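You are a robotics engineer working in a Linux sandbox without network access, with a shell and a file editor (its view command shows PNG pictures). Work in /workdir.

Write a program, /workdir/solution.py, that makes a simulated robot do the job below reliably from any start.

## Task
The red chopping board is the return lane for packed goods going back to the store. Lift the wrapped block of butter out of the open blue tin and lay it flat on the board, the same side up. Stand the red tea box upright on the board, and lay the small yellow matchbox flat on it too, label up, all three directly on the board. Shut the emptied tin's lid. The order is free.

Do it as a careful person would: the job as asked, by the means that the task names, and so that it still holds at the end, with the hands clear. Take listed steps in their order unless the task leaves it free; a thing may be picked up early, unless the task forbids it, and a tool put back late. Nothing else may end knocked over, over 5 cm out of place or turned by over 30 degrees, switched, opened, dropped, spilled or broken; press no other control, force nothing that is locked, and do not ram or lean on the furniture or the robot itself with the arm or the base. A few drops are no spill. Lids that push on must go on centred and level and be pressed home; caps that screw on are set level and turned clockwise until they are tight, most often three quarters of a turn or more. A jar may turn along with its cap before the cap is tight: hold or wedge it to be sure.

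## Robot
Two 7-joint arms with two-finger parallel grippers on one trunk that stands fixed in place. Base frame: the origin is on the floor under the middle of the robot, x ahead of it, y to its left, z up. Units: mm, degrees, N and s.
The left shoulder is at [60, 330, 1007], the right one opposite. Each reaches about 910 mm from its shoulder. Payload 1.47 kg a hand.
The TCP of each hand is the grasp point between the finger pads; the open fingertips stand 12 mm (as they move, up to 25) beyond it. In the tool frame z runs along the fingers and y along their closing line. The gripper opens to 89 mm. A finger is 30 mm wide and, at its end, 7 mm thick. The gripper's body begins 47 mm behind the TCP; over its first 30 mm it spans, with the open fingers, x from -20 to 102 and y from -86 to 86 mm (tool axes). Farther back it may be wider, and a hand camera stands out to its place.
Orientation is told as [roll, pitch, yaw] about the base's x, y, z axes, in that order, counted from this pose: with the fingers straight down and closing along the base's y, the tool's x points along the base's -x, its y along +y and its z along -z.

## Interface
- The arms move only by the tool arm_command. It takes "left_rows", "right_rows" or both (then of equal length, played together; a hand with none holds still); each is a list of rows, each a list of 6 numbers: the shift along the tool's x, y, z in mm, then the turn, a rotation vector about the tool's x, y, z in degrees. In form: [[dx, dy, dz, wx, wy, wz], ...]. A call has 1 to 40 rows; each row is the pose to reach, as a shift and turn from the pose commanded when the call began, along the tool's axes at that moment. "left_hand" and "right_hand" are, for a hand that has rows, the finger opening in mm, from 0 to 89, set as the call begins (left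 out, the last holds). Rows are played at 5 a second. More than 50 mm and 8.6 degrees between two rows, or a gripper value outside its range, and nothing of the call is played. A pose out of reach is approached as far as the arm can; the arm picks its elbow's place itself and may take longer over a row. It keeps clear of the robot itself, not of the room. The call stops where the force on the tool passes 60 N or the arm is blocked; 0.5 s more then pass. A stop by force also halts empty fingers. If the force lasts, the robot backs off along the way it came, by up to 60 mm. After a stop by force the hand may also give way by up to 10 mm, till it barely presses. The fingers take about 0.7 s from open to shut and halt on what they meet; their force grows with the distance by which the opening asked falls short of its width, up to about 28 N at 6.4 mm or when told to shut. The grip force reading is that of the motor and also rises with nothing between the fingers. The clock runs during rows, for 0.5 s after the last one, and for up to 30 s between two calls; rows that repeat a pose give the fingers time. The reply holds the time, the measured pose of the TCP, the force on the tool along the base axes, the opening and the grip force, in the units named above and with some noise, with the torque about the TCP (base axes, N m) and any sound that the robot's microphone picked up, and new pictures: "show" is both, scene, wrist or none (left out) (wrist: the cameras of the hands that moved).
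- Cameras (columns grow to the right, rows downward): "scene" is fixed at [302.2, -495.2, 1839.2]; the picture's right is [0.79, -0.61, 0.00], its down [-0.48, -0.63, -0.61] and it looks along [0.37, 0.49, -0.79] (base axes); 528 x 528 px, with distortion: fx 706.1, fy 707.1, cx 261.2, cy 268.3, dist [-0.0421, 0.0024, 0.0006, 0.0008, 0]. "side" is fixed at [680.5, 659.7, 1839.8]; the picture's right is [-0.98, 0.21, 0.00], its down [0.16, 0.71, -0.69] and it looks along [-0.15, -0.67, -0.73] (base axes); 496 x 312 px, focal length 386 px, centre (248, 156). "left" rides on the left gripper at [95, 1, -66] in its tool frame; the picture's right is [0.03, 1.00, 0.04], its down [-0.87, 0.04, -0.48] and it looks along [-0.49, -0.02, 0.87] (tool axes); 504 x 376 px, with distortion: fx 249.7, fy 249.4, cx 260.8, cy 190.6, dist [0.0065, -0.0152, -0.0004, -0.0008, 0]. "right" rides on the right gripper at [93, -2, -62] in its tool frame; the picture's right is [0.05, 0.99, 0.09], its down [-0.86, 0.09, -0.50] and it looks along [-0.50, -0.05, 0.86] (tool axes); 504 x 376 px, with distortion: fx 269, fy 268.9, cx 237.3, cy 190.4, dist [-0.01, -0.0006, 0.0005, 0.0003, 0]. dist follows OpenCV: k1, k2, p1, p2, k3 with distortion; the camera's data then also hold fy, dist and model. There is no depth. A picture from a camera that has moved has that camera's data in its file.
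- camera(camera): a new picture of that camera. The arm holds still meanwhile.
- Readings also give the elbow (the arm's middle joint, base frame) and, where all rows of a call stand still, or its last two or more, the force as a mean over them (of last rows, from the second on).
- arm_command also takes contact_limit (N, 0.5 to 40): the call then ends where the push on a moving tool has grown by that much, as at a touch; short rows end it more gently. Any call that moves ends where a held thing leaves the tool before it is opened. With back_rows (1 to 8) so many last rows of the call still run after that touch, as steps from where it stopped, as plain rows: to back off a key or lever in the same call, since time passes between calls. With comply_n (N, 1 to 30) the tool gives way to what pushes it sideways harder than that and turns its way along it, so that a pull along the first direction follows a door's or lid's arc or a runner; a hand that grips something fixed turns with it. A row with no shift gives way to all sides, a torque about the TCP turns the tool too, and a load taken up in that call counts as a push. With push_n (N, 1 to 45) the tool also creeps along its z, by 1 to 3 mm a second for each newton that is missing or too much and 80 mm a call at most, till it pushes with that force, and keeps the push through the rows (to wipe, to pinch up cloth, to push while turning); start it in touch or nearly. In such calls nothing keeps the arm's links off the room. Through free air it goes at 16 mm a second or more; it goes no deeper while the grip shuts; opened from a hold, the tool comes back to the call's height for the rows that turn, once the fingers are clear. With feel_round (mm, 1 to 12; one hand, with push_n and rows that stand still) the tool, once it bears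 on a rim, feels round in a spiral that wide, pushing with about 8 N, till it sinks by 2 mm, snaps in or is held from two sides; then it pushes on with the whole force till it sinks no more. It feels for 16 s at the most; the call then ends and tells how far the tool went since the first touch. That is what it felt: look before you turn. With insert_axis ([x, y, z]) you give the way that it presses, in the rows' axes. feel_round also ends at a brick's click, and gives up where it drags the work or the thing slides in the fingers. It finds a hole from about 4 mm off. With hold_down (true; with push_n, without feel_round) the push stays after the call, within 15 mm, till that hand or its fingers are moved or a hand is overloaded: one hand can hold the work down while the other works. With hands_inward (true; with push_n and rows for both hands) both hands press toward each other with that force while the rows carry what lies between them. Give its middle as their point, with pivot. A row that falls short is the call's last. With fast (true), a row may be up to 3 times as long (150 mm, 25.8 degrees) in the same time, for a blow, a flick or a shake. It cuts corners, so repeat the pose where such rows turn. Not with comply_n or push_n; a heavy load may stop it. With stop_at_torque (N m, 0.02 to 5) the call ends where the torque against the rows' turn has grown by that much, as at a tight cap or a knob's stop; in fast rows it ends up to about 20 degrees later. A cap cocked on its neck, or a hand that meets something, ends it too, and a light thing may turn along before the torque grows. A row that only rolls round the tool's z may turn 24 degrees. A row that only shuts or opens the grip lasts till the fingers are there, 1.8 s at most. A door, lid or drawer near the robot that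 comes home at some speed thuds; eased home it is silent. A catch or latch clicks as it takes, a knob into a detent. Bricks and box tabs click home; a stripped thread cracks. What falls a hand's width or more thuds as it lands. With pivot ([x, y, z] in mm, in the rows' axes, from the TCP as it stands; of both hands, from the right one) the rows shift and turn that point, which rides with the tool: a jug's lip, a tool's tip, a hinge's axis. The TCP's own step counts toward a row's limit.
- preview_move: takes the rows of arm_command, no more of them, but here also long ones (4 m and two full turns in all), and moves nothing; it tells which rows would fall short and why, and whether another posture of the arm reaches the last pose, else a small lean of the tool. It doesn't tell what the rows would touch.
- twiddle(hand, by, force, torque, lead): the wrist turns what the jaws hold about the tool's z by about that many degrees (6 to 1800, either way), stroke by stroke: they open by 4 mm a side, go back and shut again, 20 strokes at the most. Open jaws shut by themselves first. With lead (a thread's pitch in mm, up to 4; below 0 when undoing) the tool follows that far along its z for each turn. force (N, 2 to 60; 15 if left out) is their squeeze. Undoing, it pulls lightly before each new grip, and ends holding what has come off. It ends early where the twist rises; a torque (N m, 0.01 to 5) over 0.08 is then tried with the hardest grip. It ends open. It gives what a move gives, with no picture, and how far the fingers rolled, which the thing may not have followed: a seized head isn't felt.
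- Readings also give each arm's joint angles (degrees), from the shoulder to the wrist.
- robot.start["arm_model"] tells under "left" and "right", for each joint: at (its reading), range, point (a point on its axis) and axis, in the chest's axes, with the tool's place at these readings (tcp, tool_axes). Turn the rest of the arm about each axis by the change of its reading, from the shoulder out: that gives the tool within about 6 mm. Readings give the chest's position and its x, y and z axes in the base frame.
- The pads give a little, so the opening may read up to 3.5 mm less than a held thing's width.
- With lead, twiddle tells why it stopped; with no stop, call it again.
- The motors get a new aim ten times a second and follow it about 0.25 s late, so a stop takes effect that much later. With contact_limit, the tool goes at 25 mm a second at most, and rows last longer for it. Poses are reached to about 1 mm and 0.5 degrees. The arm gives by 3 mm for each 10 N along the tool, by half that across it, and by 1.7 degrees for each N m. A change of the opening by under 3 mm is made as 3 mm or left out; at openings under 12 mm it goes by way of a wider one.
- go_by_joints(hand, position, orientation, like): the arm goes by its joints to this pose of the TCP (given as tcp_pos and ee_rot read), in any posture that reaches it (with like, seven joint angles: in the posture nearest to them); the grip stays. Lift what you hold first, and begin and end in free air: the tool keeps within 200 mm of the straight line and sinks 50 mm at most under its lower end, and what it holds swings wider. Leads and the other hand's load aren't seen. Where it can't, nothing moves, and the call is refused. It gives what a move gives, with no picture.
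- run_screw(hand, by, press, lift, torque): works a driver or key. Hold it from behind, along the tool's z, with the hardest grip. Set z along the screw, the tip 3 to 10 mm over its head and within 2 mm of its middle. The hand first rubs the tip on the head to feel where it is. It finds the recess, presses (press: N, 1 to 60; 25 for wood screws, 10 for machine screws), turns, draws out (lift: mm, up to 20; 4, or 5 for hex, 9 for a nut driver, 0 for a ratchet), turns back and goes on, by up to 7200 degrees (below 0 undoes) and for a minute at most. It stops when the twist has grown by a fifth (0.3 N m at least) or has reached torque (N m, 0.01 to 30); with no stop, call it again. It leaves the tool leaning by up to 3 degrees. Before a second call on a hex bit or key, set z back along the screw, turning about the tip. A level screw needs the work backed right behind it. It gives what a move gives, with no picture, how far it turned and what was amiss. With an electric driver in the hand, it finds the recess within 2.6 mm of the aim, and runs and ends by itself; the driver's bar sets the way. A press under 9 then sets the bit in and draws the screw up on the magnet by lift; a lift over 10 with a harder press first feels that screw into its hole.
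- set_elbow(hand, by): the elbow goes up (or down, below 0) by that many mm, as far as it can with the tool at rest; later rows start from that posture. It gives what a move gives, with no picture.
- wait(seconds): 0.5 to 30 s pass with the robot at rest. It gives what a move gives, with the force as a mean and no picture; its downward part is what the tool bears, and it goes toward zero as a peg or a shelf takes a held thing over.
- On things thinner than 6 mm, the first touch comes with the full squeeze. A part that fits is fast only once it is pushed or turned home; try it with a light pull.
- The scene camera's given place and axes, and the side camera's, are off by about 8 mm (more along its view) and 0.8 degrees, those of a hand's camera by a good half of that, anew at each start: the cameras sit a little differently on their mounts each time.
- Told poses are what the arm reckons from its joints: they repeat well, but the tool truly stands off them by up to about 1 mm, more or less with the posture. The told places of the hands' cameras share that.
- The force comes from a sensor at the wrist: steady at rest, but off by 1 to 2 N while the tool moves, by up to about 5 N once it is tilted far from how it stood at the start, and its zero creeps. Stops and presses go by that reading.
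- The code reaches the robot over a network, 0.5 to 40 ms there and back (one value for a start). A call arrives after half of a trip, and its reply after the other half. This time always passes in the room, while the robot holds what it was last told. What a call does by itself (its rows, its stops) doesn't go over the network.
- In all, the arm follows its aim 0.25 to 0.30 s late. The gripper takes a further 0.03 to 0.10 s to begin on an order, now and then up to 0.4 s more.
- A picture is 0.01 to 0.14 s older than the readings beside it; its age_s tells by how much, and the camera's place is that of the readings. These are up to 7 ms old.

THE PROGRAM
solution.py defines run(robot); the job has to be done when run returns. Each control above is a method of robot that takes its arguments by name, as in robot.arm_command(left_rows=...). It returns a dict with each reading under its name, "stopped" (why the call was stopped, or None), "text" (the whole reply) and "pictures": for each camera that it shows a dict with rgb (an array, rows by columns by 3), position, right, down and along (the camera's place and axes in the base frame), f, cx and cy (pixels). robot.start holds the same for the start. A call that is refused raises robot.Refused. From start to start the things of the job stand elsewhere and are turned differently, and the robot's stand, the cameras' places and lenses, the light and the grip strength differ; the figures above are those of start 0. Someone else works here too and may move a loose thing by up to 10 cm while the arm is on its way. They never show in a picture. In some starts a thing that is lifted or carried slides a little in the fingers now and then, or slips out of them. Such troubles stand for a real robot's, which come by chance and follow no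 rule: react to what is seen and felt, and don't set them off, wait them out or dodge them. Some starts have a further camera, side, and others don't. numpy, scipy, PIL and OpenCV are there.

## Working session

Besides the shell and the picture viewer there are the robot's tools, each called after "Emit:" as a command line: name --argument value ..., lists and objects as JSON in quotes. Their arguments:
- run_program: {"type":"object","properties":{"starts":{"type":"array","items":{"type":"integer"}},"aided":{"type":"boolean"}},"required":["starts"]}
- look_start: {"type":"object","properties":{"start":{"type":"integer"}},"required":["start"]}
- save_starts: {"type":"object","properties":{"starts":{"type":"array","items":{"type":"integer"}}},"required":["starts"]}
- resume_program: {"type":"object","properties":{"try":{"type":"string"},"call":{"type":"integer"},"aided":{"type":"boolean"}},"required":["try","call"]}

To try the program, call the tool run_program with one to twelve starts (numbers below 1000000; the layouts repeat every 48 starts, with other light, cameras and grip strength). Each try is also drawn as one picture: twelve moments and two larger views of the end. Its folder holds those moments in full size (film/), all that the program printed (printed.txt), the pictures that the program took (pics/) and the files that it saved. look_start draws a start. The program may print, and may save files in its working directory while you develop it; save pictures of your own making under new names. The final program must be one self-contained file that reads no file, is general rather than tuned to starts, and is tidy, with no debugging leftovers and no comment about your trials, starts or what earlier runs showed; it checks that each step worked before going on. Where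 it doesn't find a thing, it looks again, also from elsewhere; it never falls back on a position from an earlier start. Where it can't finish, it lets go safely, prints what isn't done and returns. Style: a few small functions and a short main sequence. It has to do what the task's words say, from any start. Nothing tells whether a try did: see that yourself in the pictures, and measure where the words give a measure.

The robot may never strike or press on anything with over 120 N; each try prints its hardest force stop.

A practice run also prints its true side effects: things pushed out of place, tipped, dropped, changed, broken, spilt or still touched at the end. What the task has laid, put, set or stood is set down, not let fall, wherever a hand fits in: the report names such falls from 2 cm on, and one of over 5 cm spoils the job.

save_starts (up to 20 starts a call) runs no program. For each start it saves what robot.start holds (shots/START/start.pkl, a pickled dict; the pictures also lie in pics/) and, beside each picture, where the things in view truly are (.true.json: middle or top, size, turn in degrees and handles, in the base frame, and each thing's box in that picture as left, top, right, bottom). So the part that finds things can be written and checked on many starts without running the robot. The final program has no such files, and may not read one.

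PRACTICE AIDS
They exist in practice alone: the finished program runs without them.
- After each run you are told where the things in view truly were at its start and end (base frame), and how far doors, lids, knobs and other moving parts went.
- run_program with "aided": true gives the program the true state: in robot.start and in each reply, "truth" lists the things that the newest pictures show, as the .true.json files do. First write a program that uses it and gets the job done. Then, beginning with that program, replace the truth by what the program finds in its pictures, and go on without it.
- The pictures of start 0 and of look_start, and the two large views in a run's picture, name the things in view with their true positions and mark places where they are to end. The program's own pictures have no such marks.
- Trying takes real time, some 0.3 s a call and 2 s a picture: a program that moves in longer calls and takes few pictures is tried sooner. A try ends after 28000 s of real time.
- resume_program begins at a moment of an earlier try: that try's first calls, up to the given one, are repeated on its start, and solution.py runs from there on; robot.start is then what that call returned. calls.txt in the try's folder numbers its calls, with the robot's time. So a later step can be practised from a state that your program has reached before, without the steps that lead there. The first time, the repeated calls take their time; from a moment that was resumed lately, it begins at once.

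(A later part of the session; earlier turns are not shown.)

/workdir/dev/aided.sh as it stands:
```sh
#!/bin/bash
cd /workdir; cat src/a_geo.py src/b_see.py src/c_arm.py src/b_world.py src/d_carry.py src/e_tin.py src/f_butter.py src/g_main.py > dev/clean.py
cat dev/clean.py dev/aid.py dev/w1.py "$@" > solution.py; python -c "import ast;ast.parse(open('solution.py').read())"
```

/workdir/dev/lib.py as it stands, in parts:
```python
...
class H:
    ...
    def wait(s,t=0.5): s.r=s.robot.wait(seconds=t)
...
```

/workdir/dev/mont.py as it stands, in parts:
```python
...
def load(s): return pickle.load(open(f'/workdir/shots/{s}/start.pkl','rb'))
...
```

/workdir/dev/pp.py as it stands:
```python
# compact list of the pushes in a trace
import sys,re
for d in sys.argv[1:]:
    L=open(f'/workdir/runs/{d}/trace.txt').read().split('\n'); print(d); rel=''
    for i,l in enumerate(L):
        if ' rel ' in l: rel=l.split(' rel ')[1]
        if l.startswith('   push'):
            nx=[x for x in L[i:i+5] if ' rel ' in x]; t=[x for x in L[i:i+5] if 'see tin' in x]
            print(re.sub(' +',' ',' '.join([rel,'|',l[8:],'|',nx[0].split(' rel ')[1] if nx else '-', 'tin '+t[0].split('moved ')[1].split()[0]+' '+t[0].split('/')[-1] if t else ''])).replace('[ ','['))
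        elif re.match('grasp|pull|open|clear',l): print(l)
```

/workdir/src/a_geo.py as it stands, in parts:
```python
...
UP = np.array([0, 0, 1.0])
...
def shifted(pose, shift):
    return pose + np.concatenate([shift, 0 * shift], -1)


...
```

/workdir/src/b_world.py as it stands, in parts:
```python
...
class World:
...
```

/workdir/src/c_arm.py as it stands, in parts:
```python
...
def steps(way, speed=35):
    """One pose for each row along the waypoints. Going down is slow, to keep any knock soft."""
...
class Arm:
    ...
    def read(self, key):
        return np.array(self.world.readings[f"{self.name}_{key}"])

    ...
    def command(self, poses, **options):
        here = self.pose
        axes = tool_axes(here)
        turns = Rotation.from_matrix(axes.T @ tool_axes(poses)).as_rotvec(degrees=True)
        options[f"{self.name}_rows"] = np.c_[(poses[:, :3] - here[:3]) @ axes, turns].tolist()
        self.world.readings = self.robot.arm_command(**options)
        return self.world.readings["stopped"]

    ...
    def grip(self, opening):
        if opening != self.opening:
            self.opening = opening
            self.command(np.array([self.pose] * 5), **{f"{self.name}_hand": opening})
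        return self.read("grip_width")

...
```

Emit:
run_program --starts '[2,11,35,31]' --aided true

```text
start 2: the program ran to its end; ended at 724 s after 275 calls; force stops 0; side effects: none; picture: runs/042_start2/film.png
truly, at the start (base frame, mm): butter middle [641.0, 400.0, 918.0], turned 122.0 degrees; chopping board middle [448.0, 672.0, 902.0], turned -133.0 degrees; tea box middle [456.0, 413.0, 956.0], turned -55.0 degrees; matchbox middle [206.0, 827.0, 904.0], turned -36.0 degrees; pantry tin lid middle [706.0, 441.0, 1064.0], turned to 87.3 degrees (shut 0.0, open 105.0)
truly, at the end (base frame, mm): butter middle [493.0, 575.0, 926.0], turned -132.0 degrees; chopping board middle [449.0, 672.0, 902.0], turned -133.0 degrees; tea box middle [338.0, 738.0, 968.0], turned 47.0 degrees; matchbox middle [426.0, 636.0, 916.0], turned -132.0 degrees; pantry tin lid middle [652.0, 405.0, 1000.0], turned to -0.0 degrees (shut 0.0, open 105.0); painted jug middle [653.0, -647.0, 1014.0], turned -142.0 degrees
truly, parts that move: pantry tin lid turns from 0 (shut) to 105 (open) degrees: 87.3 at the start, -0 to 105 on the way, -0 at the end; matchbox tray slides from 0 (shut) to 38 (open) mm: 0 at the start, 0 to 0 on the way, 0 at the end; gas cooker oven knob turns from 0 (shut) to 210 (open) degrees: 0 at the start, 0 to 0 on the way, 0 at the end
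Done.
t=724 calls 275

start 11: the program crashed; ended at 1040 s after 408 calls; force stops 0; side effects: biscuit tin was pushed out of place; picture: runs/042_start11/film.png
truly, at the start (base frame, mm): butter middle [717.0, -239.0, 918.0], turned -110.0 degrees; chopping board middle [818.0, 81.0, 902.0], turned 173.0 degrees; tea box middle [573.0, 65.0, 956.0], turned 86.0 degrees; matchbox middle [562.0, 355.0, 904.0], turned -165.0 degrees; pantry tin lid middle [797.0, -248.0, 1064.0], turned to 87.4 degrees (shut 0.0, open 105.0)
truly, at the end (base frame, mm): butter middle [653.0, -214.0, 918.0], turned -145.0 degrees; chopping board middle [819.0, 81.0, 902.0], turned 173.0 degrees; tea box middle [802.0, 202.0, 968.0], turned 163.0 degrees; matchbox middle [775.0, 71.0, 916.0], turned 159.0 degrees; pantry tin lid middle [734.0, -227.0, 1062.0], turned to 103.2 degrees (shut 0.0, open 105.0); pantry tin middle [655.0, -205.0, 946.0], turned -105.0 degrees
truly, parts that move: pantry tin lid turns from 0 (shut) to 105 (open) degrees: 87.4 at the start, 87.4 to 103.2 on the way, 103.2 at the end; matchbox tray slides from 0 (shut) to 38 (open) mm: 0 at the start, 0 to 0 on the way, 0 at the end; gas cooker oven knob turns from 0 (shut) to 210 (open) degrees: -0 at the start, -0 to -0 on the way, -0 at the end; gas cooker small ring knob turns from 0 (shut) to 160 (open) degrees: -0 at the start, -0 to -0 on the way, -0 at the end; gas cooker third ring knob turns from 0 (shut) to 160 (open) degrees: -0 at the start, -0 to -0 on the way, -0 at the end
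bring_to_board: the fingers find no room round the butter
bring_to_board: stopped in row 3 (right hand): the held thing left the tool; the commanded pose is now the measured one
bring_to_board: the fingers did not close on the butter
bring_to_board: the hand met something on its way to the butter
bring_to_board: stopped in row 5 (right hand): the held thing left the tool; the commanded pose is now the measured one
bring_to_board: the fingers did not close on the butter
t=1040 calls 408
too long

start 35: the program crashed; ended at 882 s after 406 calls; force stops 0; side effects: butter broken; picture: runs/042_start35/film.png
truly, at the start (base frame, mm): butter middle [737.0, -137.0, 925.0], turned -102.0 degrees; chopping board middle [761.0, 165.0, 909.0], turned -167.0 degrees; tea box middle [500.0, 221.0, 963.0], turned 108.0 degrees; matchbox middle [504.0, 380.0, 911.0], turned -29.0 degrees; pantry tin lid middle [829.0, -131.0, 1070.0], turned to 97.7 degrees (shut 0.0, open 105.0); matchbox tray middle [504.0, 380.0, 908.0], slid to 0.0 (shut 0.0, open 38.0)
truly, at the end (base frame, mm): butter middle [578.0, 32.0, 921.0], turned -173.0 degrees; chopping board middle [762.0, 165.0, 909.0], turned -167.0 degrees; tea box middle [713.0, 279.0, 975.0], turned -167.0 degrees; matchbox middle [728.0, 145.0, 923.0], turned -107.0 degrees; pantry tin lid middle [753.0, -141.0, 1007.0], turned to -0.0 degrees (shut 0.0, open 105.0)
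truly, parts that move: pantry tin lid turns from 0 (shut) to 105 (open) degrees: 97.7 at the start, -0 to 97.9 on the way, -0 at the end; matchbox tray slides from 0 (shut) to 38 (open) mm: 0 at the start, 0 to 0.1 on the way, 0.1 at the end; gas cooker oven knob turns from 0 (shut) to 210 (open) degrees: 0 at the start, 0 to 0 on the way, 0 at the end; gas cooker small ring knob turns from 0 (shut) to 160 (open) degrees: -0 at the start, -0 to -0 on the way, -0 at the end
bring_to_board: the butter is not to be seen
bring_to_board: the butter is not to be seen
bring_to_board: the butter is not to be seen
bring_to_board: stopped in row 4 (left hand): the held thing left the tool; the commanded pose is now the measured one
bring_to_board: stopped in row 3 (left hand): the held thing left the tool; the commanded pose is now the measured one
bring_to_board: stopped in row 3 (left hand): the held thing left the tool; the commanded pose is now the measured one
bring_to_board: stopped in row 3 (left hand): the held thing left the tool; the commanded pose is now the measured one
bring_to_board: stopped in row 4 (left hand): the held thing left the tool; the commanded pose is now the measured one
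t=882 calls 406
too long

start 31: the program crashed; ended at 1075 s after 402 calls; force stops 0; side effects: biscuit tin was pushed out of place; butter is still touched; picture: runs/042_start31/film.png
truly, at the start (base frame, mm): butter middle [374.0, -629.0, 921.0], turned -147.0 degrees; chopping board middle [665.0, -450.0, 905.0], turned 122.0 degrees; tea box middle [360.0, -454.0, 959.0], turned -72.0 degrees; matchbox middle [546.0, -174.0, 907.0], turned 10.0 degrees; pantry tin lid middle [412.0, -694.0, 1066.0], turned to 79.7 degrees (shut 0.0, open 105.0); matchbox tray middle [546.0, -174.0, 905.0], slid to 0.0 (shut 0.0, open 38.0); highball middle [439.0, -760.0, 1432.0], turned -144.0 degrees
truly, at the end (base frame, mm): 
truly, parts that move: pantry tin lid turns from 0 (shut) to 105 (open) degrees: 79.7 at the start, 79.7 to 105 on the way, 105 at the end; matchbox tray slides from 0 (shut) to 38 (open) mm: 0 at the start, 0 to 0.2 on the way, 0.2 at the end; gas cooker oven knob turns from 0 (shut) to 210 (open) degrees: 0 at the start, 0 to 0 on the way, 0 at the end
bring_to_board: stopped in row 10 (right hand): the held thing left the tool; the commanded pose is now the measured one
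bring_to_board: stopped in row 4 (right hand): the held thing left the tool; the commanded pose is now the measured one
bring_to_board: the fingers find no room round the butter
t=1075 calls 402
too long
```

```bash
cd /workdir && python dev/pp.py 042_start2 042_start11 042_start35 042_start31; grep -h "grip\|   grasp" runs/042_start{2,11,35,31}/trace.txt
```

```text
042_start2
open_lid left t=173 call 71
[-12.6 2.2] 90 | o46 [-7. 0. 100.] [0. 0.] len 40 left 1.0 F [-0.1 -0.1 -0.1] pred [-0.5 -2.7] -80 | [-0.7 0.1] -81 tin 0 100
[-0.7 0.1] -81 | o0 [-21. 0. 120.] [-7.9 0. ] len 36 left 1.0 F [-0.6 -0.3 -0.5] pred [15.4 -1.7] -66 | [13.4 2.5] -68 tin 1 100
[13.4 2.5] -68 | o46 [21. 0. 130.] [15.8 0. ] len 16 left 21.2 F [0. -0. 0.] pred [9.5 -2.2] -65 | [14.1 2. ] -67 tin 0 100
[14.1 2. ] -67 | o46 [21. 0. 140.] [0. 0.] len 37 left 21.8 F [0. 0. 0.] pred [-1.5 -10.9] -51 | [14.8 1.8] -67 tin 0 100
[14.8 1.8] -67 | o0 [21. 0. -180.] [8.8 0. ] len 24 left 10.0 F [-0. 0. 0.] pred [15.8 -8.1] -64 | [15. 1.7] -67 tin 0 100
[15. 1.7] -67 | o46 [21. 0. 140.] [7.9 0. ] len 45 left 21.4 F [0. 0. 0.] pred [-1.6 -16.6] -52 | [15.1 1.8] -67 tin 0 100
[15.1 1.8] -67 | o46 [21. 0. 140.] [0. 0.] len 36 left 21.3 F [0. 0. 0.] pred [4.2 -15.5] -57 | [15.4 1.6] -67 tin 0 100
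[15.4 1.6] -67 | o0 [21. 0. -150.] [16.6 0. ] len 19 left 0.6 F [-0.4 0.3 0.8] pred [16.4 -2.5] -65 | [16.2 -2.2] -67 tin 1 100
[16.2 -2.2] -67 | o46 [14. 0. -170.] [0. 0.] len 30 left 16.8 F [0. 0. 0.] pred [14.6 -12.9] -62 | [16.1 -2.5] -66 tin 0 100
[16.1 -2.5] -66 | o46 [21. 0. 130.] [11.8 0. ] len 23 left 21.3 F [0. 0. 0.] pred [9.5 -11.1] -62 | [16.2 -2.8] -67 tin 0 100
[16.2 -2.8] -67 | o-46 [14. 0. -180.] [0. 0.] len 36 left 0.8 F [-0.2 -0.3 0.3] pred [14.5 -12.8] -62 | [14.8 -10.8] -65 tin 0 100
[14.8 -10.8] -65 | o46 [14. 0. 130.] [7.4 0. ] len 44 left 16.9 F [0. 0. -0.] pred [3.1 -16.6] -53 | [14.7 -11. ] -64 tin 0 100
[14.7 -11. ] -64 | o0 [-21. 0. -80.] [-7. 0.] len 36 left 0.6 F [0.2 0.6 0.2] pred [-6.4 -17.7] -45 | [-4.8 -16. ] -48 tin 3 105
grasp_butter left t=608 call 213
clear_hands t=709 call 263
042_start11
open_lid right t=164 call 69
[-16.6 -7. ] 82 | o46 [-7. 0. 90.] [-0.4 0. ] len 31 left 0.9 F [-0.2 0.1 -0.1] pred [-3.6 -13.3] 75 | [-6.4 -9.5] 75 tin 6 100
[-6.4 -9.5] 75 | o-46 [-21. 0. -130.] [-2.6 0. ] len 26 left 20.7 F [-0. -0. 0.] pred [-10.6 -10.3] 72 | [-6.3 -9.7] 74 tin 2 100
[-6.3 -9.7] 74 | o0 [21. 0. -170.] [6.6 0. ] len 33 left 0.6 F [-1.6 -0.1 -0.4] pred [11.3 -15.7] 58 | [5.6 -14.5] 63 tin 11 100
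[5.6 -14.5] 63 | o-46 [-21. 0. -130.] [0. 0.] len 44 left 20.8 F [-0. -0. 0.] pred [-12.5 10.8] 61 | [5.5 -14.2] 63 tin 2 101
[5.5 -14.2] 63 | o-46 [-21. 0. -140.] [-10.5 0. ] len 35 left 20.8 F [-0. -0. -0.] pred [-6. 2.6] 59 | [5.7 -14.1] 63 tin 1 101
[5.7 -14.1] 63 | o-46 [-14. 0. -140.] [-2.2 0. ] len 33 left 15.8 F [-0. -0. 0.] pred [-8.4 7. ] 57 | [5.7 -14.2] 63 tin 2 101
[5.1 -14.1] 63 | o-46 [-21. 0. -130.] [7. 0.] len 27 left 20.5 F [-0. -0. 0.] pred [-6.8 -4.5] 57 | [5.1 -14.2] 63 tin 1 101
[5.1 -14.2] 63 | o-46 [-21. 0. -140.] [0. 0.] len 29 left 20.6 F [-0. -0. 0.] pred [-9.7 -5.8] 55 | [5.1 -14.2] 63 tin 1 101
[5.1 -14.2] 63 | o46 [7. 0. -140.] [-5.2 0. ] len 27 left 11.1 F [-0. 0. 0.] pred [11.2 -15.4] 57 | [5.3 -14.1] 63 tin 0 101
[5.3 -14.1] 63 | o-46 [-21. 0. -130.] [7. 0.] len 26 left 20.6 F [-0. -0. 0.] pred [-6.4 -3.8] 57 | [5.2 -13.9] 63 tin 1 101
[5.2 -13.9] 63 | o-46 [-21. 0. -130.] [7. 0.] len 36 left 20.8 F [-0. -0. -0.] pred [-9.7 7.6] 59 | [5.2 -14. ] 63 tin 2 101
[5.2 -14. ] 63 | o-46 [-14. 0. -140.] [1.8 0. ] len 34 left 16.0 F [-0. 0. 0.] pred [-10.2 0.5] 54 | [5.2 -14.1] 63 tin 1 101
[5.2 -14.1] 63 | o-46 [-14. 0. -130.] [4.4 0. ] len 35 left 16.3 F [-0. -0. 0.] pred [-8.8 3.7] 56 | - tin 6 101
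clear_hands t=578 call 213
[5.4 -14. ] 63 | o46 [-21. 0. 170.] [-2.6 0. ] len 23 left 0.4 F [2. -0.3 3.2] pred [10.4 3.3] 59 | [5.6 -13.2] 63 tin 5 101
[5.6 -13.2] 63 | o-46 [-21. 0. -140.] [-5.2 0. ] len 44 left 20.7 F [-0. -0. 0.] pred [-9.2 8.7] 58 | [5.7 -13.3] 63 tin 1 101
[5.7 -13.3] 63 | o0 [14. 0. -140.] [0. 0.] len 17 left 1.0 F [-1.1 -0.4 -0.6] pred [12.5 -14.4] 57 | [10.7 -14.5] 58 tin 3 101
grasp_butter right t=727 call 268
clear_hands t=741 call 274
clear_hands t=809 call 303
clear_hands t=886 call 337
grasp_butter right t=940 call 360
clear_hands t=954 call 366
clear_hands t=1021 call 395
042_start35
clear_hands t=144 call 58
clear_hands t=202 call 83
clear_hands t=262 call 108
[-16.1 6.5] 71 | o46 [-14. 0. 90.] [0. 0.] len 31 left 1.1 F [-1.1 -0.7 0.2] pred [-1.9 7.7] 64 | [-5.5 5.4] 65 tin 1 98
[-5.5 5.4] 65 | o-46 [14. 0. -180.] [0. 0.] len 38 left 0.4 F [-0.2 -0.8 0.2] pred [7.9 4.4] 52 | [4.7 1.7] 53 tin 0 98
grasp_butter right t=401 call 163
clear_hands t=475 call 199
clear_hands t=549 call 236
clear_hands t=624 call 276
clear_hands t=711 call 314
clear_hands t=789 call 356
clear_hands t=864 call 393
042_start31
clear_hands t=126 call 52
clear_hands t=188 call 80
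open_lid right t=291 call 129
[-19.1 5.3] 90 | o46 [-7. 0. 90.] [0. 0.] len 35 left 0.4 F [-0.3 0.1 0.1] pred [2.4 11. ] 77 | [2.3 4.4] 77 tin 1 101
[2.3 4.4] 77 | o-46 [-21. 0. -140.] [-3.5 0. ] len 26 left 21.0 F [-0. 0. 0.] pred [-11.5 7.7] 67 | [2.7 4.5] 77 tin 2 101
[2.7 4.5] 77 | o-46 [21. 0. -80.] [9.6 0. ] len 34 left 0.4 F [-0.4 0.2 -0.2] pred [8.5 15.3] 74 | [8.1 6.9] 79 tin 1 101
[8.1 6.9] 79 | o-46 [-14. 0. 160.] [-2.6 0. ] len 30 left 16.9 F [-0. 0. 0.] pred [5.6 16.8] 70 | [8.2 7.2] 79 tin 1 101
[8.2 7.2] 79 | o-46 [-21. 0. -130.] [0. 0.] len 21 left 21.0 F [-0. 0. 0.] pred [-0.7 14.2] 72 | [8.4 6.9] 79 tin 2 101
[8.4 6.9] 79 | o0 [14. 0. -140.] [7.4 0. ] len 21 left 0.5 F [0.2 0.3 -0.4] pred [15.6 1. ] 76 | [16.3 3.1] 75 tin 0 101
[16.3 3.1] 75 | o-46 [-21. 0. -140.] [-8.8 0. ] len 21 left 20.9 F [-0. 0. 0.] pred [8.1 11.2] 68 | [17. 2.8] 74 tin 3 101
[17. 2.8] 74 | o-46 [-21. 0. -140.] [-11.8 0. ] len 24 left 20.8 F [-0. 0. 0.] pred [9.4 12.6] 69 | [15.9 2.2] 74 tin 5 101
[15.9 2.2] 74 | o0 [-21. 0. 170.] [-16.6 0. ] len 21 left 0.8 F [-0.2 -1. -0.4] pred [16.1 10.2] 69 | [17.9 11.7] 71 tin 0 101
[17.9 11.7] 71 | o-46 [-21. 0. -130.] [-14.4 0. ] len 16 left 20.6 F [-0. 0. 0.] pred [14.5 15.8] 68 | [17.8 10.9] 70 tin 4 101
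[17.8 10.9] 70 | o-46 [-21. 0. -130.] [0. 0.] len 21 left 20.9 F [-0. 0. 0.] pred [10.3 15. ] 64 | [17.8 10.9] 70 tin 2 101
[17.8 10.9] 70 | o-46 [-21. 0. -140.] [-9.6 0. ] len 21 left 21.0 F [-0. 0. 0.] pred [11. 16.] 64 | [17.7 10.2] 70 tin 3 101
[17.7 10.2] 70 | o-46 [-21. 0. -140.] [-7. 0.] len 30 left 20.8 F [-0. 0. 0.] pred [9.9 15.2] 63 | [17.7 10.3] 70 tin 3 101
[17.7 10.3] 70 | o-46 [-21. 0. -140.] [-10.5 0. ] len 26 left 21.2 F [-0. 0. 0.] pred [11.9 15.6] 65 | - tin 9 101
clear_hands t=723 call 273
[17.5 10.1] 70 | o-46 [-21. 0. -140.] [-11.8 0. ] len 19 left 20.8 F [-0. 0. 0.] pred [10.9 15.5] 64 | [17.1 9.5] 70 tin 4 101
[16.4 9.9] 70 | o-46 [-14. 0. -140.] [1.8 0. ] len 33 left 16.0 F [-0. 0. 0.] pred [2.6 16.4] 57 | [16.2 9.8] 70 tin 1 101
[16.2 9.8] 70 | o-46 [-21. 0. -130.] [-1.3 0. ] len 24 left 21.2 F [0. 0. 0.] pred [7.3 16.2] 62 | [16.8 9.6] 70 tin 2 101
[16.8 9.6] 70 | o-46 [-14. 0. -130.] [-6.1 0. ] len 19 left 15.7 F [0. 0. 0.] pred [12.3 14.5] 66 | [16.2 9.4] 70 tin 3 101
[16.2 9.4] 70 | o-46 [-14. 0. -130.] [7. 0.] len 29 left 16.5 F [0. 0. 0.] pred [5.5 15.3] 60 | [15.5 9.3] 70 tin 3 101
[15.5 9.3] 70 | o46 [0. 0. 90.] [0. 0.] len 18 left 1.1 F [0.1 -0.3 0.2] pred [15. 14.8] 65 | [17.2 14.3] 67 tin 1 101
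[17.2 14.3] 67 | o-46 [-21. 0. -140.] [-7. 0.] len 19 left 21.1 F [-0. 0. 0.] pred [11.9 15.4] 62 | [16.8 14.3] 66 tin 2 101
[16.8 14.3] 66 | o-46 [-21. 0. -130.] [-7.9 0. ] len 36 left 20.8 F [0. 0. 0.] pred [3. 16.6] 53 | [16.7 13.9] 66 tin 5 101
[16.7 13.9] 66 | o0 [-21. 0. -100.] [0. 0.] len 43 left 0.8 F [0. 0. 0.2] pred [-6.3 17.6] 44 | [-6.8 16.3] 47 tin 3 105
grasp_butter right t=1073 call 401
   grip tea box 67 70.0 10.1
   grip matchbox 35 37.9 18.2
   grasp m3.0 o70 [ -9.8  -3.9 138. ] left 0.6
   grip butter 52 54.0 4.7
   grip butter 52 53.5 7.4
   grip tea box 67 68.7 7.5
   grip matchbox 35 37.9 18.0
   grasp m3.0 o76 [ -17.8    6.6 -138. ] left 0.6
   grip butter 52 57.5 24.4
   grasp m3.0 o76 [ -11.3    0.2 -140. ] left 0.4
   grip butter 52 61.2 23.6
   grasp m3.0 o76 [  -9.5    2.1 -140. ] left 19.5
   grasp m3.0 o70 [  -8.6    5.2 -138. ] left 0.7
   grip butter 52 58.4 23.2
   grasp m4.5 o76 [  -7.7    2.9 -142. ] left 0.9
   grip butter 52 59.2 24.1
   grip tea box 67 68.8 9.7
   grip matchbox 52 54.8 17.5
   grasp m4.5 o76 [  -1.8   -1.4 -142. ] left 0.3
   grip butter 51 50.3 6.9
   grip butter 47 48.1 4.0
   grip butter 47 46.6 2.6
   grip butter 47 46.6 3.0
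   grip butter 47 46.2 3.9
   grip butter 47 46.6 2.4
   grip tea box 66 68.3 5.4
   grip matchbox 35 38.1 5.7
   grip matchbox 35 38.1 5.9
   grip matchbox 35 38.1 19.4
   grasp m3.0 o70 [   9.5   -3.7 -138. ] left 0.6
   grip butter 49 51.7 5.3
```

```bash
cd /workdir && grep -v "see \(board\|tea\|match\)\|cup" runs/042_start35/trace.txt | head -70; cat > dev/mv.py <<'E'
import pickle,numpy as np,sys
np.set_printoptions(precision=1,suppress=True,linewidth=220)
d,h,a,b=sys.argv[1:5]
for k,r in pickle.load(open(f'/workdir/runs/{d}/moves.pkl','rb')):
    if int(a)<=k<=int(b): print(k,'%.1f'%r['time_s'],*[np.array(r[f'{h}_{x}']) for x in('tcp_pos','ee_rot','ft_force','grip_width','gripper_force')],(r.get('stopped') or '')[28:70],r.get('heard') or '')
E
```

```text
   see tin #8 s0.85 moved 0 err [ 8.2  2.8 -3. ] 0.0 lid 96/98 BAD
   see tin #11 s1.15 moved 0 err [ 8.2  2.8 -3. ] -0.1 lid 95/98 BAD
   see butter #11 s0.69 moved 0 err [-328.2  400.7   -7. ] 17.4 BAD
   see tin #11 s1.15 moved 4 err [ 6.1  2.7 -0.3] 0.1 lid 94/98
   see butter #11 s0.98 moved 3 err [-328.8  400.3   -4.3] 17.6 BAD
touch_board t=64 call 23
   grip tea box 67 68.8 9.7
pick_up tea box t=89 call 31
put_down left tea box t=99 call 37
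   grip matchbox 52 54.8 17.5
pick_up matchbox t=116 call 46
put_down left matchbox t=130 call 53
   see butter FAILED 0.63
clear_hands t=144 call 58
   see tin #23 s1.14 moved 1 err [ 5.6  2.3 -0.3] -0.2 lid 98/98
   see tin #26 s1.14 moved 1 err [ 5.7  2.3 -0.3] 0.1 lid 98/98
   see butter #26 s0.69 moved 8 err [-333.2  393.8   -4.3] 17.2 BAD
   see butter #27 s0.67 moved 12 err [-343.9  392.6   -4.3] 18.1 BAD
   see butter FAILED 0.64
clear_hands t=202 call 83
   see tin #33 s1.14 moved 1 err [ 5.9  2.4 -0.3] -0.3 lid 100/98
   see tin #36 s1.14 moved 1 err [ 5.8  2.4 -0.3] -0.0 lid 94/98
   see butter #36 s0.66 moved 11 err [-341.7  384.4   -4.3] 21.1 BAD
   see butter #37 s0.68 moved 12 err [-350.4  384.2   -4.3] 17.9 BAD
   see butter FAILED 0.34
clear_hands t=262 call 108
   see tin #43 s1.14 moved 0 err [ 5.5  2.4 -0.3] 0.0 lid 95/98
   see tin #46 s1.14 moved 0 err [ 5.7  2.4 -0.3] 0.2 lid 96/98
   see butter FAILED 0.64
   see tin #47 s1.15 moved 6 err [ 0.4  1.1 -0.3] -0.3 lid 98/98
   see butter #47 s0.94 moved 88 err [ 0.   0.9 -0.3] 0.4 rel [-16.2   6.3] 71
drag_tin right t=313 call 131
   see tin #48 s1.18 moved 2 err [-0.4  0.5 -0.3] -0.6 lid 99/98
   see butter #48 s1.23 moved 2 err [ 0.4  0.6 -0.3] 0.0 rel [-16.1   6.5] 71
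   push o46 [-14.   0.  90.] [0. 0.] len 31 left 1.1 F [-1.1 -0.7  0.2] pred [-1.9  7.7] 64
push_butter right t=338 call 140
   see tin #49 s1.18 moved 1 err [-0.2  0.9 -0.3] -0.3 lid 99/98
   see butter #49 s1.14 moved 18 err [-0.9  0.9 -0.3] 1.4 rel [-5.5  5.4] 65
   push o-46 [  14.    0. -180.] [0. 0.] len 38 left 0.4 F [-0.2 -0.8  0.2] pred [7.9 4.4] 52
push_butter right t=370 call 150
   see tin #50 s1.18 moved 0 err [ 0.1  0.9 -0.3] -0.3 lid 99/98
   see butter #50 s1.10 moved 22 err [-1.   0.3 -0.3] 1.0 rel [4.7 1.7] 53
   grasp m4.5 o76 [  -1.8   -1.4 -142. ] left 0.3
   grip butter 51 50.3 6.9
grasp_butter right t=401 call 163
   see butter #51 s1.26 moved 1 err [-0.4 -0.1 -0.3] 0.2
put_down right butter t=424 call 173
   see butter #52 s1.26 moved 2 err [-1.4  1.2 -0.3] 0.2
   see butter #53 s0.95 moved 1 err [-0.5  0.8 -0.3] 0.4
   grip butter 47 48.1 4.0
clear_hands t=475 call 199
   see tin #58 s1.17 moved 6 err [ 5.7  1.4 -0.3] 0.4 lid 95/98
   see tin #61 s1.18 moved 2 err [ 6.5  2.1 -0.3] -0.0 lid 95/98
   see butter #61 s1.25 moved 2 err [ 2.1  1.3 -0.3] 0.2
   see butter #62 s0.96 moved 4 err [-1.6  3.1 -0.3] -0.2
   see butter #63 s0.73 moved 2 err [-0.4  4.6 -0.3] -0.6
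   grip butter 47 46.6 2.6
clear_hands t=549 call 236
   see tin #68 s1.17 moved 1 err [ 6.   1.8 -0.3] 0.1 lid 94/98
   see tin #71 s1.17 moved 0 err [ 6.2  1.6 -0.3] 0.0 lid 95/98
   see butter #71 s1.25 moved 2 err [ 2.2  1.8 -0.3] -0.3
   see butter #72 s0.94 moved 6 err [-1.6  5.  -0.3] -0.9
   see butter #73 s0.74 moved 2 err [-1.1  5.9 -0.3] -0.1
   grip butter 47 46.6 3.0
clear_hands t=624 call 276
   see tin #78 s1.19 moved 1 err [ 5.7  1.6 -0.3] -0.4 lid 96/98
   see tin #81 s1.19 moved 0 err [ 5.5  1.9 -0.3] -0.3 lid 96/98
   see butter #81 s1.27 moved 1 err [ 0.7  3.  -0.3] -0.4
   see tin #82 s1.16 moved 5 err [ 0.6  0.9 -0.3] -0.4 lid 99/98
   heard click
```

```bash
cd /workdir && python dev/mv.py 042_start35 right 156 172;  python dev/mv.py 042_start35 left 178 197; echo; python dev/mv.py 042_start11 right 262 271
```

```text
156 387.6 [ 644.9 -154.9 1055.4] [-1.7 -1.3 44.5] [ 0.2 -0.5  0.3] 88.4 0.0  
157 389.3 [ 645.  -155.1 1055.5] [-1.7 -1.3 44.5] [ 0.1 -0.4  0.5] 76.2 0.0  
158 394.1 [ 644.6 -154.4  951.2] [-1.7 -1.3 44.5] [-0.1 -0.4  0.8] 76.2 0.0  
159 394.8 [ 644.  -152.4  951.8] [-0.3 -1.4 44.9] [ 0.  -0.5  0.5] 76.2 0.0  
160 396.8 [ 643.2 -152.7  952. ] [-0.3 -1.5 45.1] [0.1 0.2 2.6] 54.4 3.5  
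161 397.5 [ 644. -153.  952.] [-0.3 -1.4 45.2] [ 0.7 -0.1  1.1] 51.4 2.8 ): the held thing left the tool; the comma 
162 399.1 [ 644.  -153.2  951.8] [-0.3 -1.4 45.1] [ 0.4 -0.6  0.1] 54.8 1.6  
163 400.8 [ 644.1 -153.1  952.2] [-0.3 -1.5 45.1] [ 1.2 -0.1  1.4] 50.3 6.9  
164 403.0 [ 644.4 -153.4 1066.5] [-0.2 -1.4 45.1] [ 0.1 -0.5 -4. ] 50.0 5.8  
165 408.9 [ 604.4   12.9 1019.9] [  -0.1   -1.4 -157.3] [-0.3 -0.5 -4.2] 50.0 5.3  
166 414.3 [598.2  24.3 980.9] [-0.1 -1.4  6.3] [-0.2 -0.1 -4.3] 50.0 6.0  
167 415.0 [598.7  22.4 980.5] [-0.6 -1.3 12.7] [-0.4  0.1 -4.5] 50.0 6.1  
168 417.4 [599.8  20.9 948.1] [-0.1 -1.4 12.4] [ 0.  -0.3 -2.1] 50.3 6.3 ): the force on the tool changed by as muc 
169 418.4 [599.5  20.7 948.1] [-0.1 -1.4 12.4] [-0.2 -0.3 -1.8] 50.3 6.2 ): the force on the tool changed by as muc 
170 420.1 [599.5  20.7 948.1] [-0.2 -1.4 12.4] [ 0.  -0.8  0.5] 77.3 0.2  
171 421.8 [ 596.5   21.  1023.8] [-0.1 -1.4 12.4] [-0.2 -0.3  0.5] 77.3 0.1  
172 423.6 [ 596.7   20.7 1023.5] [-0.1 -1.4 12.4] [-0.1 -0.2  0.5] 88.8 0.0  
179 439.8 [ 554.7   11.8 1013.5] [   0.3   29.9 -168. ] [-0.4  0.3  0.3] 88.8 0.0  
180 441.6 [ 554.6   11.7 1013.5] [   0.3   29.9 -168. ] [-0.4  0.4  0.3] 77.0 0.0  
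181 445.5 [595.1  20.8 943. ] [  -0.3   29.9 -167.8] [-0.4  0.3  0.2] 77.0 0.1  
183 447.6 [594.9  20.6 942.9] [  -0.2   29.9 -167.8] [-0.5 -0.5  0.5] 55.9 0.5  
184 449.4 [594.7  21.3 943.1] [  -0.2   29.9 -167.8] [-0.5  0.3  0.3] 54.4 0.1 : the held thing left the tool; the comman 
185 450.9 [594.7  21.1 943.1] [  -0.1   29.9 -167.8] [-0.4 -0.1  0.2] 54.4 0.7  
186 452.5 [594.7  21.  943.3] [  -0.1   29.9 -167.8] [-0.6  0.1  0.9] 50.3 3.8  
187 454.0 [594.6  21.  943.3] [  -0.1   29.9 -167.8] [-0.5  0.2  0.3] 54.4 0.0  
188 455.5 [594.6  21.  942.6] [  -0.2   29.8 -167.9] [-0.8 -0.1 -1.3] 50.3 1.6 : the held thing left the tool; the comman 
189 457.1 [594.6  21.  942.7] [  -0.2   29.8 -167.9] [-0.5  0.3  0.4] 53.3 0.0  
190 458.6 [594.2  21.1 943. ] [  -0.2   29.8 -167.9] [-0.1  0.3  0.1] 49.6 1.7 : the held thing left the tool; the comman 
191 460.1 [594.2  21.1 943. ] [  -0.2   29.8 -167.9] [-0.5  0.3  0.4] 52.5 0.1  
192 461.9 [594.2  21.  943.1] [  -0.2   29.8 -167.9] [-0.5  0.2  0.8] 48.5 3.0  
193 463.4 [594.2  21.  943.1] [  -0.2   29.8 -167.9] [-0.5  0.3  0.4] 51.4 0.8  
194 464.9 [594.4  20.9 942.1] [  -0.3   29.8 -167.9] [-0.9  0.1  0.4] 48.1 4.0 : the held thing left the tool; the comman 
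195 466.3 [593.9  21.  987.6] [  -0.2   29.9 -167.9] [-0.5  0.1  0.3] 46.6 0.1 : the held thing left the tool; the comman 
196 468.1 [593.9  21.1 987.4] [  -0.2   29.9 -167.9] [-0.6  0.2  0.3] 61.4 0.1  
197 469.8 [ 594.1   21.2 1068.2] [  -0.3   29.8 -167.9] [-0.5  0.5  0.4] 61.4 0.0  

262 713.6 [ 666.2 -226.8 1055. ] [-15.2  10.5  48.1] [-1.6 -0.5 -0.1] 88.3 0.1  
263 715.1 [ 674.7 -230.7 1049.2] [-17.9   6.7  27.9] [-1.7 -0.3 -0.4] 88.3 0.0  
264 716.9 [ 674.6 -230.6 1049.3] [-17.9   6.7  27.9] [-1.8 -0.3 -0.4] 75.6 0.0  
265 721.7 [ 674.5 -230.3  944.9] [-17.9   6.7  27.9] [-1.8 -0.5 -0.3] 75.6 0.0  
266 723.2 [ 667.9 -216.3  950.8] [-0.3  5.9 27.8] [-0.9 -1.4  7.7] 76.9 3.2  
267 725.2 [ 668.1 -214.4  955.6] [-0.7  5.8 27.8] [-2.6  0.1 14.1] 58.0 10.2  
268 727.0 [ 668.2 -214.4  955.6] [-0.8  5.7 27.8] [-1.6  0.1 12.7] 57.5 24.4  
269 728.0 [ 665.9 -214.9  972.8] [ 0.4  6.7 28. ] [-0.9  0.  -0.1] 51.9 0.1 ): the held thing left the tool; the comma 
270 729.7 [ 665.9 -214.8  973.1] [ 0.4  6.7 28.1] [-0.8  0.4  0.2] 66.8 0.1  
271 731.7 [ 665.6 -215.1 1062.3] [ 0.3  6.6 28. ] [-0.9 -0.1  0.5] 66.8 0.1  
```

```bash
cd /workdir && python - <<'E'
import pickle,numpy as np,cv2
L=pickle.load(open('runs/042_start35/log.pkl','rb'))
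ims=[]
for i in (50,51,52,53,62,63,72,73):
    n,c,p,tr,K,last=L[i]
    print(i,c,K.get('butter'))
    im=cv2.imdecode(p['rgb'],1)[...,::-1].copy(); ims.append(im)
cv2.imwrite('dev/m0.png',np.vstack([np.hstack(ims[2:5]),np.hstack(ims[5:8])]))
E
```

```text
50 right {'name': 'butter', 'centre': [648.0, -152.0, 925.0], 'size': [100.0, 55.0, 36.0], 'yaw': -121.0, 'tilt': 0, 'foot_top_z': [907.0, 943.0]}
51 right {'name': 'butter', 'centre': [602.0, 21.0, 921.0], 'size': [100.0, 55.0, 36.0], 'yaw': -168.0, 'tilt': 0, 'foot_top_z': [903.0, 939.0]}
52 left {'name': 'butter', 'centre': [602.0, 21.0, 921.0], 'size': [100.0, 55.0, 36.0], 'yaw': -168.0, 'tilt': 0, 'foot_top_z': [903.0, 939.0]}
53 left {'name': 'butter', 'centre': [602.0, 21.0, 921.0], 'size': [100.0, 55.0, 36.0], 'yaw': -168.0, 'tilt': 0, 'foot_top_z': [903.0, 939.0]}
62 left {'name': 'butter', 'centre': [598.0, 22.0, 921.0], 'size': [100.0, 55.0, 36.0], 'yaw': -168.0, 'tilt': 0, 'foot_top_z': [903.0, 939.0]}
63 left {'name': 'butter', 'centre': [598.0, 22.0, 921.0], 'size': [100.0, 55.0, 36.0], 'yaw': -168.0, 'tilt': 0, 'foot_top_z': [903.0, 939.0]}
72 left {'name': 'butter', 'centre': [594.0, 24.0, 921.0], 'size': [100.0, 55.0, 36.0], 'yaw': -168.0, 'tilt': 0, 'foot_top_z': [903.0, 939.0]}
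73 left {'name': 'butter', 'centre': [594.0, 24.0, 921.0], 'size': [100.0, 55.0, 36.0], 'yaw': -168.0, 'tilt': 0, 'foot_top_z': [903.0, 939.0]}
```

View /workdir/dev/m0.png

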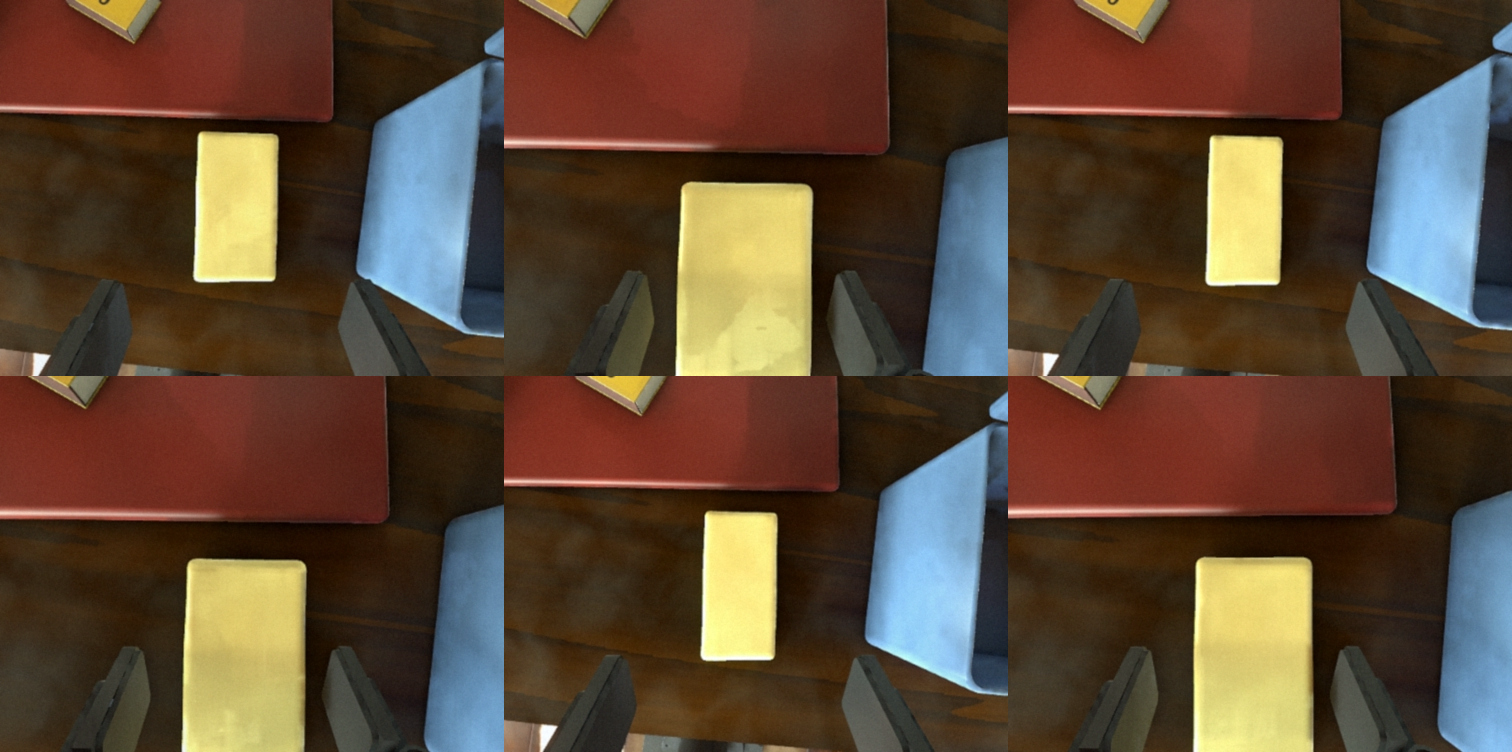

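```bash
cd /workdir && cat dev/xw.py; cat > dev/x3.py <<'E'
def bwidth(robot,h):
    p=robot.camera(camera=h)['pictures'][h]; im=np.float32(p['rgb'])
    g=im[215:250,:,1].mean(0); lo,hi=np.median(g[150:165]),np.median(g[225:260]); 
    return ((g[160:325]-lo)/(hi-lo)>0.5).sum()
def series(arm,n=6):
    o=''
    for i in range(n):
        o+=' %.1f/%.1f'%(arm.read('grip_width'),arm.read('gripper_force'))+('!' if arm.world.readings.get('stopped') else '')
        arm.world.readings=arm.robot.wait(seconds=0.5)
    return o
def _run(robot):
    w=World(robot); arm=w.arms[0]; arm.opening=77; p0=arm.pose
    w0=bwidth(robot,'left'); print('px',w0)
    for seq in SEQS:
        for o in seq:
            arm.opening=o; arm.command(np.array([p0]),left_hand=o); print(o,series(arm))
        arm.command(steps([p0,shifted(p0,UP*12)],6)); print('  lift',series(arm,3),arm.read('ft_force'))
        arm.command(steps([arm.pose,p0],6)); arm.grip(77); robot.wait(seconds=2)
        print('  width %.1f'%(54*bwidth(robot,'left')/w0))
E
echo 'SEQS=[(52,),(51,),(50,),(50,),(50,),(49,),(49,)]' > dev/x3a.py; dev/aided.sh dev/x3.py dev/x3a.py
```

```text
def truth_world(spy):
    spy.start.setdefault('pictures',{}); w=World(spy); w.readings=spy.last
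    for c in ('scene','side','left','right'):
        with suppress(spy.Refused): spy.start['pictures'][c]=w.picture(c)
    for n in ('board','tin','lid','butter','tea box','matchbox','cup'):
        if spy.box(n) is not None: w.things[n]=spy.box(n)
    tin=w.things['tin']; b=w.things['board']; b.yaw=tin.yaw+wrap(b.yaw-tin.yaw,180); w.counter=b.centre[2]-6; w.things['counter'].centre[2]=w.counter-500
    w.things['shelf']=Box(tin.point(375,0,SHELF+250),tin.yaw,(600,2000,600)); w.tin_home=replace(tin,centre=tin.point(75,0))
    for a in w.arms: a.opening=int(round(float(a.read('grip_width'))))
    return w
def wrench(w,arm,n=4):
    F=[]
    for _ in range(n):
        w.readings=w.robot.wait(seconds=0.5); F.append(np.r_[arm.read('mean force'),arm.read('wrist_torque')*1000])
    return np.mean(F,0)
```

Emit:
resume_program --try "042_start35" --call 181 --aided true

```text
start 35: the program ran to its end; ended at 566 s after 106 calls; force stops 0; side effects: biscuit tin was pushed out of place; picture: runs/043_start35/film.png
truly, at the start (base frame, mm): butter middle [737.0, -137.0, 925.0], turned -102.0 degrees; chopping board middle [761.0, 165.0, 909.0], turned -167.0 degrees; tea box middle [500.0, 221.0, 963.0], turned 108.0 degrees; matchbox middle [504.0, 380.0, 911.0], turned -29.0 degrees; pantry tin lid middle [829.0, -131.0, 1070.0], turned to 97.7 degrees (shut 0.0, open 105.0); matchbox tray middle [504.0, 380.0, 908.0], slid to 0.0 (shut 0.0, open 38.0)
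truly, at the end (base frame, mm): butter middle [602.0, 21.0, 921.0], turned -167.0 degrees; chopping board middle [762.0, 165.0, 909.0], turned -167.0 degrees; tea box middle [713.0, 279.0, 975.0], turned -167.0 degrees; matchbox middle [728.0, 145.0, 923.0], turned -107.0 degrees; pantry tin lid middle [718.0, -147.0, 1070.0], turned to 97.9 degrees (shut 0.0, open 105.0); pantry tin middle [641.0, -153.0, 953.0], turned -85.0 degrees; matchbox tray middle [728.0, 145.0, 920.0], slid to 0.1 (shut 0.0, open 38.0); glass bowl middle [977.0, 39.0, 954.0], turned -104.0 degrees; mate cup middle [556.0, 462.0, 950.0], turned 127.0 degrees
truly, parts that move: pantry tin lid turns from 0 (shut) to 105 (open) degrees: 97.7 at the start, 97.7 to 97.9 on the way, 97.9 at the end; matchbox tray slides from 0 (shut) to 38 (open) mm: 0 at the start, 0 to 0.1 on the way, 0.1 at the end; gas cooker oven knob turns from 0 (shut) to 210 (open) degrees: 0 at the start, 0 to 0 on the way, 0 at the end; gas cooker small ring knob turns from 0 (shut) to 160 (open) degrees: -0 at the start, -0 to -0 on the way, -0 at the end
px 133
52  52.2/2.0 52.2/2.6 52.2/2.6 52.2/2.3 52.2/2.3 52.2/2.0
  lift  51.4/2.0! 52.2/2.5 52.2/1.7 [-0.7  0.2  0. ]
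  width 54.0
51  50.3/5.3 50.3/5.3 50.3/5.2 50.3/5.5 50.3/5.3 50.3/5.1
  lift  50.3/5.5 50.3/4.9 50.3/4.8 [-0.5  0.3 -4.2]
  width 53.2
50  47.4/0.1 50.0/3.2 49.6/2.0 49.6/1.3 49.6/1.7 49.6/2.1
  lift  49.6/2.1! 49.6/2.1 49.6/2.2 [-0.5  0.1  0.5]
  width 49.9
50  50.3/2.1! 50.0/1.5 50.0/0.9 50.0/2.0 50.0/1.6 50.0/1.7
  lift  50.0/1.2 50.0/1.1 50.0/1.2 [0.7 0.1 0.8]
  width 51.2
50  49.6/1.8 49.6/1.7 49.6/1.9 49.6/1.3 49.6/2.0 49.6/2.1
  lift  49.6/1.5! 49.6/1.9 49.6/1.9 [-0.2  0.5  1.1]
  width 51.2
49  49.2/2.7 48.8/2.4 48.8/2.0 48.8/2.4 48.8/2.5 48.8/3.0
  lift  48.8/2.5! 48.8/2.6 49.2/2.7 [-0.1 -0.6  1.3]
  width 49.9
49  49.2/3.1 49.2/3.3 49.2/2.5 49.2/3.1 49.2/2.8 49.2/2.8
  lift  49.2/2.6! 49.2/2.3 49.2/2.9 [-0.3  0.3  1.1]
  width 49.9
t=566 calls 106
```

```bash
cd /workdir && sed -i 's/    return ((g\[160:325\]-lo)\/(hi-lo)>0.5).sum()/    return np.clip(((g[160:325]-lo)\/(hi-lo)-0.2)\/0.6,0,1).sum()/' dev/x3.py && echo 'SEQS=[(54,51),(54,51),(54,51),(56,53,50),(56,53,50),(55,52,49),(54,51,48)]' > dev/x3a.py; dev/aided.sh dev/x3.py dev/x3a.py
```

```text
(no output)
```

Emit:
resume_program --try "042_start35" --call 181

```text
start 35: the program ran to its end; ended at 640 s after 183 calls; force stops 0; side effects: butter broken; biscuit tin was pushed out of place; picture: runs/044_start35/film.png
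truly, at the start (base frame, mm): butter middle [737.0, -137.0, 925.0], turned -102.0 degrees; chopping board middle [761.0, 165.0, 909.0], turned -167.0 degrees; tea box middle [500.0, 221.0, 963.0], turned 108.0 degrees; matchbox middle [504.0, 380.0, 911.0], turned -29.0 degrees; pantry tin lid middle [829.0, -131.0, 1070.0], turned to 97.7 degrees (shut 0.0, open 105.0); matchbox tray middle [504.0, 380.0, 908.0], slid to 0.0 (shut 0.0, open 38.0)
truly, at the end (base frame, mm): butter middle [602.0, 22.0, 921.0], turned -167.0 degrees; chopping board middle [762.0, 165.0, 909.0], turned -167.0 degrees; tea box middle [713.0, 279.0, 975.0], turned -167.0 degrees; matchbox middle [728.0, 145.0, 923.0], turned -107.0 degrees; pantry tin lid middle [718.0, -147.0, 1070.0], turned to 97.9 degrees (shut 0.0, open 105.0); pantry tin middle [641.0, -153.0, 953.0], turned -85.0 degrees; matchbox tray middle [728.0, 145.0, 920.0], slid to 0.1 (shut 0.0, open 38.0); glass bowl middle [977.0, 39.0, 954.0], turned -104.0 degrees; mate cup middle [556.0, 462.0, 950.0], turned 127.0 degrees
truly, parts that move: pantry tin lid turns from 0 (shut) to 105 (open) degrees: 97.7 at the start, 97.7 to 97.9 on the way, 97.9 at the end; matchbox tray slides from 0 (shut) to 38 (open) mm: 0 at the start, 0 to 0.1 on the way, 0.1 at the end
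px 132.19386
54  54.0/0.4 54.4/0.8 54.4/1.5 54.4/1.4 54.4/0.9 54.4/1.1
51  53.6/0.1 51.4/1.7 51.4/2.1 51.4/1.8 51.4/2.3 51.4/1.8
  lift  51.4/2.7! 51.4/1.5 51.1/1.6 [-0.6  0.4  0.5]
  width 51.7
54  54.4/0.0 54.4/0.1 54.4/0.1 54.4/0.0 54.4/0.1 54.4/0.0
51  50.3/2.3! 50.3/2.2 50.3/1.9 50.3/2.6 50.3/2.6 50.3/2.2
  lift  50.3/3.0 50.3/2.1 50.3/1.9 [ 0.7  0.2 -0.6]
  width 52.3
54  54.0/0.0 54.0/0.1 54.0/0.1 54.0/0.1 54.0/0.1 54.0/0.0
51  50.7/2.2 50.7/2.4 50.7/2.7 50.7/2.3 50.7/2.1 50.7/2.0
  lift  50.3/1.7! 50.7/2.8 50.7/2.2 [-0.2 -0.4 -0.3]
  width 52.6
56  55.9/0.0 55.9/0.0 55.9/0.2 55.9/0.1 55.9/0.0 55.9/0.0
53  53.3/0.2 53.3/0.3 53.3/0.4 53.6/0.6 53.3/0.9 53.3/0.6
50  49.2/5.6 49.2/4.8 49.2/5.0 49.2/5.0 49.2/5.0 49.2/4.8
  lift  49.2/5.0 49.2/4.8 49.2/5.2 [-0.4  0.1 -4.5]
  width 52.6
56  55.9/0.1 55.9/0.1 55.9/0.1 55.9/0.1 55.9/0.0 55.9/0.0
53  53.3/0.4 53.3/0.1 53.3/0.6 53.3/0.0 53.3/0.4 53.3/0.7
50  49.2/5.2 49.2/4.9 49.2/4.7 49.2/5.8 49.2/5.2 49.2/5.5
  lift  49.2/5.3 49.2/5.1 49.2/5.3 [-0.3  0.1 -4.4]
  width 52.5
55  55.1/0.1 55.1/0.0 55.1/0.0 55.1/0.1 55.1/0.0 55.1/0.0
52  52.2/0.6! 52.2/1.0 52.2/0.6 52.2/1.0 52.2/1.2 52.2/1.0
49  46.6/20.5 49.6/1.3 49.6/1.3 49.6/0.8 49.6/1.7 49.6/1.3
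  lift  49.6/1.9! 49.6/1.5 49.6/1.8 [0.1 0.1 1.4]
  width 51.0
54  54.4/0.2 54.4/0.0 54.4/0.0 54.4/0.0 54.4/0.0 54.4/0.0
51  51.4/0.7 51.4/0.2 51.4/0.2 51.4/0.6 51.4/0.3 51.4/0.0
48  47.7/5.8 47.7/5.4 47.7/5.3 47.7/5.9 47.7/5.4 47.7/5.6
  lift  47.4/4.5 47.4/4.8 47.4/4.8 [-0.4  0.2 -4.2]
  width 50.5
t=640 calls 183
```

```bash
cd /workdir && sed -i 's/def series(arm,n=6)/def series(arm,n=4)/' dev/x3.py && echo 'SEQS=[(52.5,58)*5+(52.5,),(52.5,66)*5+(52.5,),(52,58)*5+(52,),(52,66)*5+(52,)]' > dev/x3a.py; sed -i 's/print(o,series(arm))/t=series(arm); o<57 and print(o,t)/' dev/x3.py; dev/aided.sh dev/x3.py dev/x3a.py
```

```text
(no output)
```

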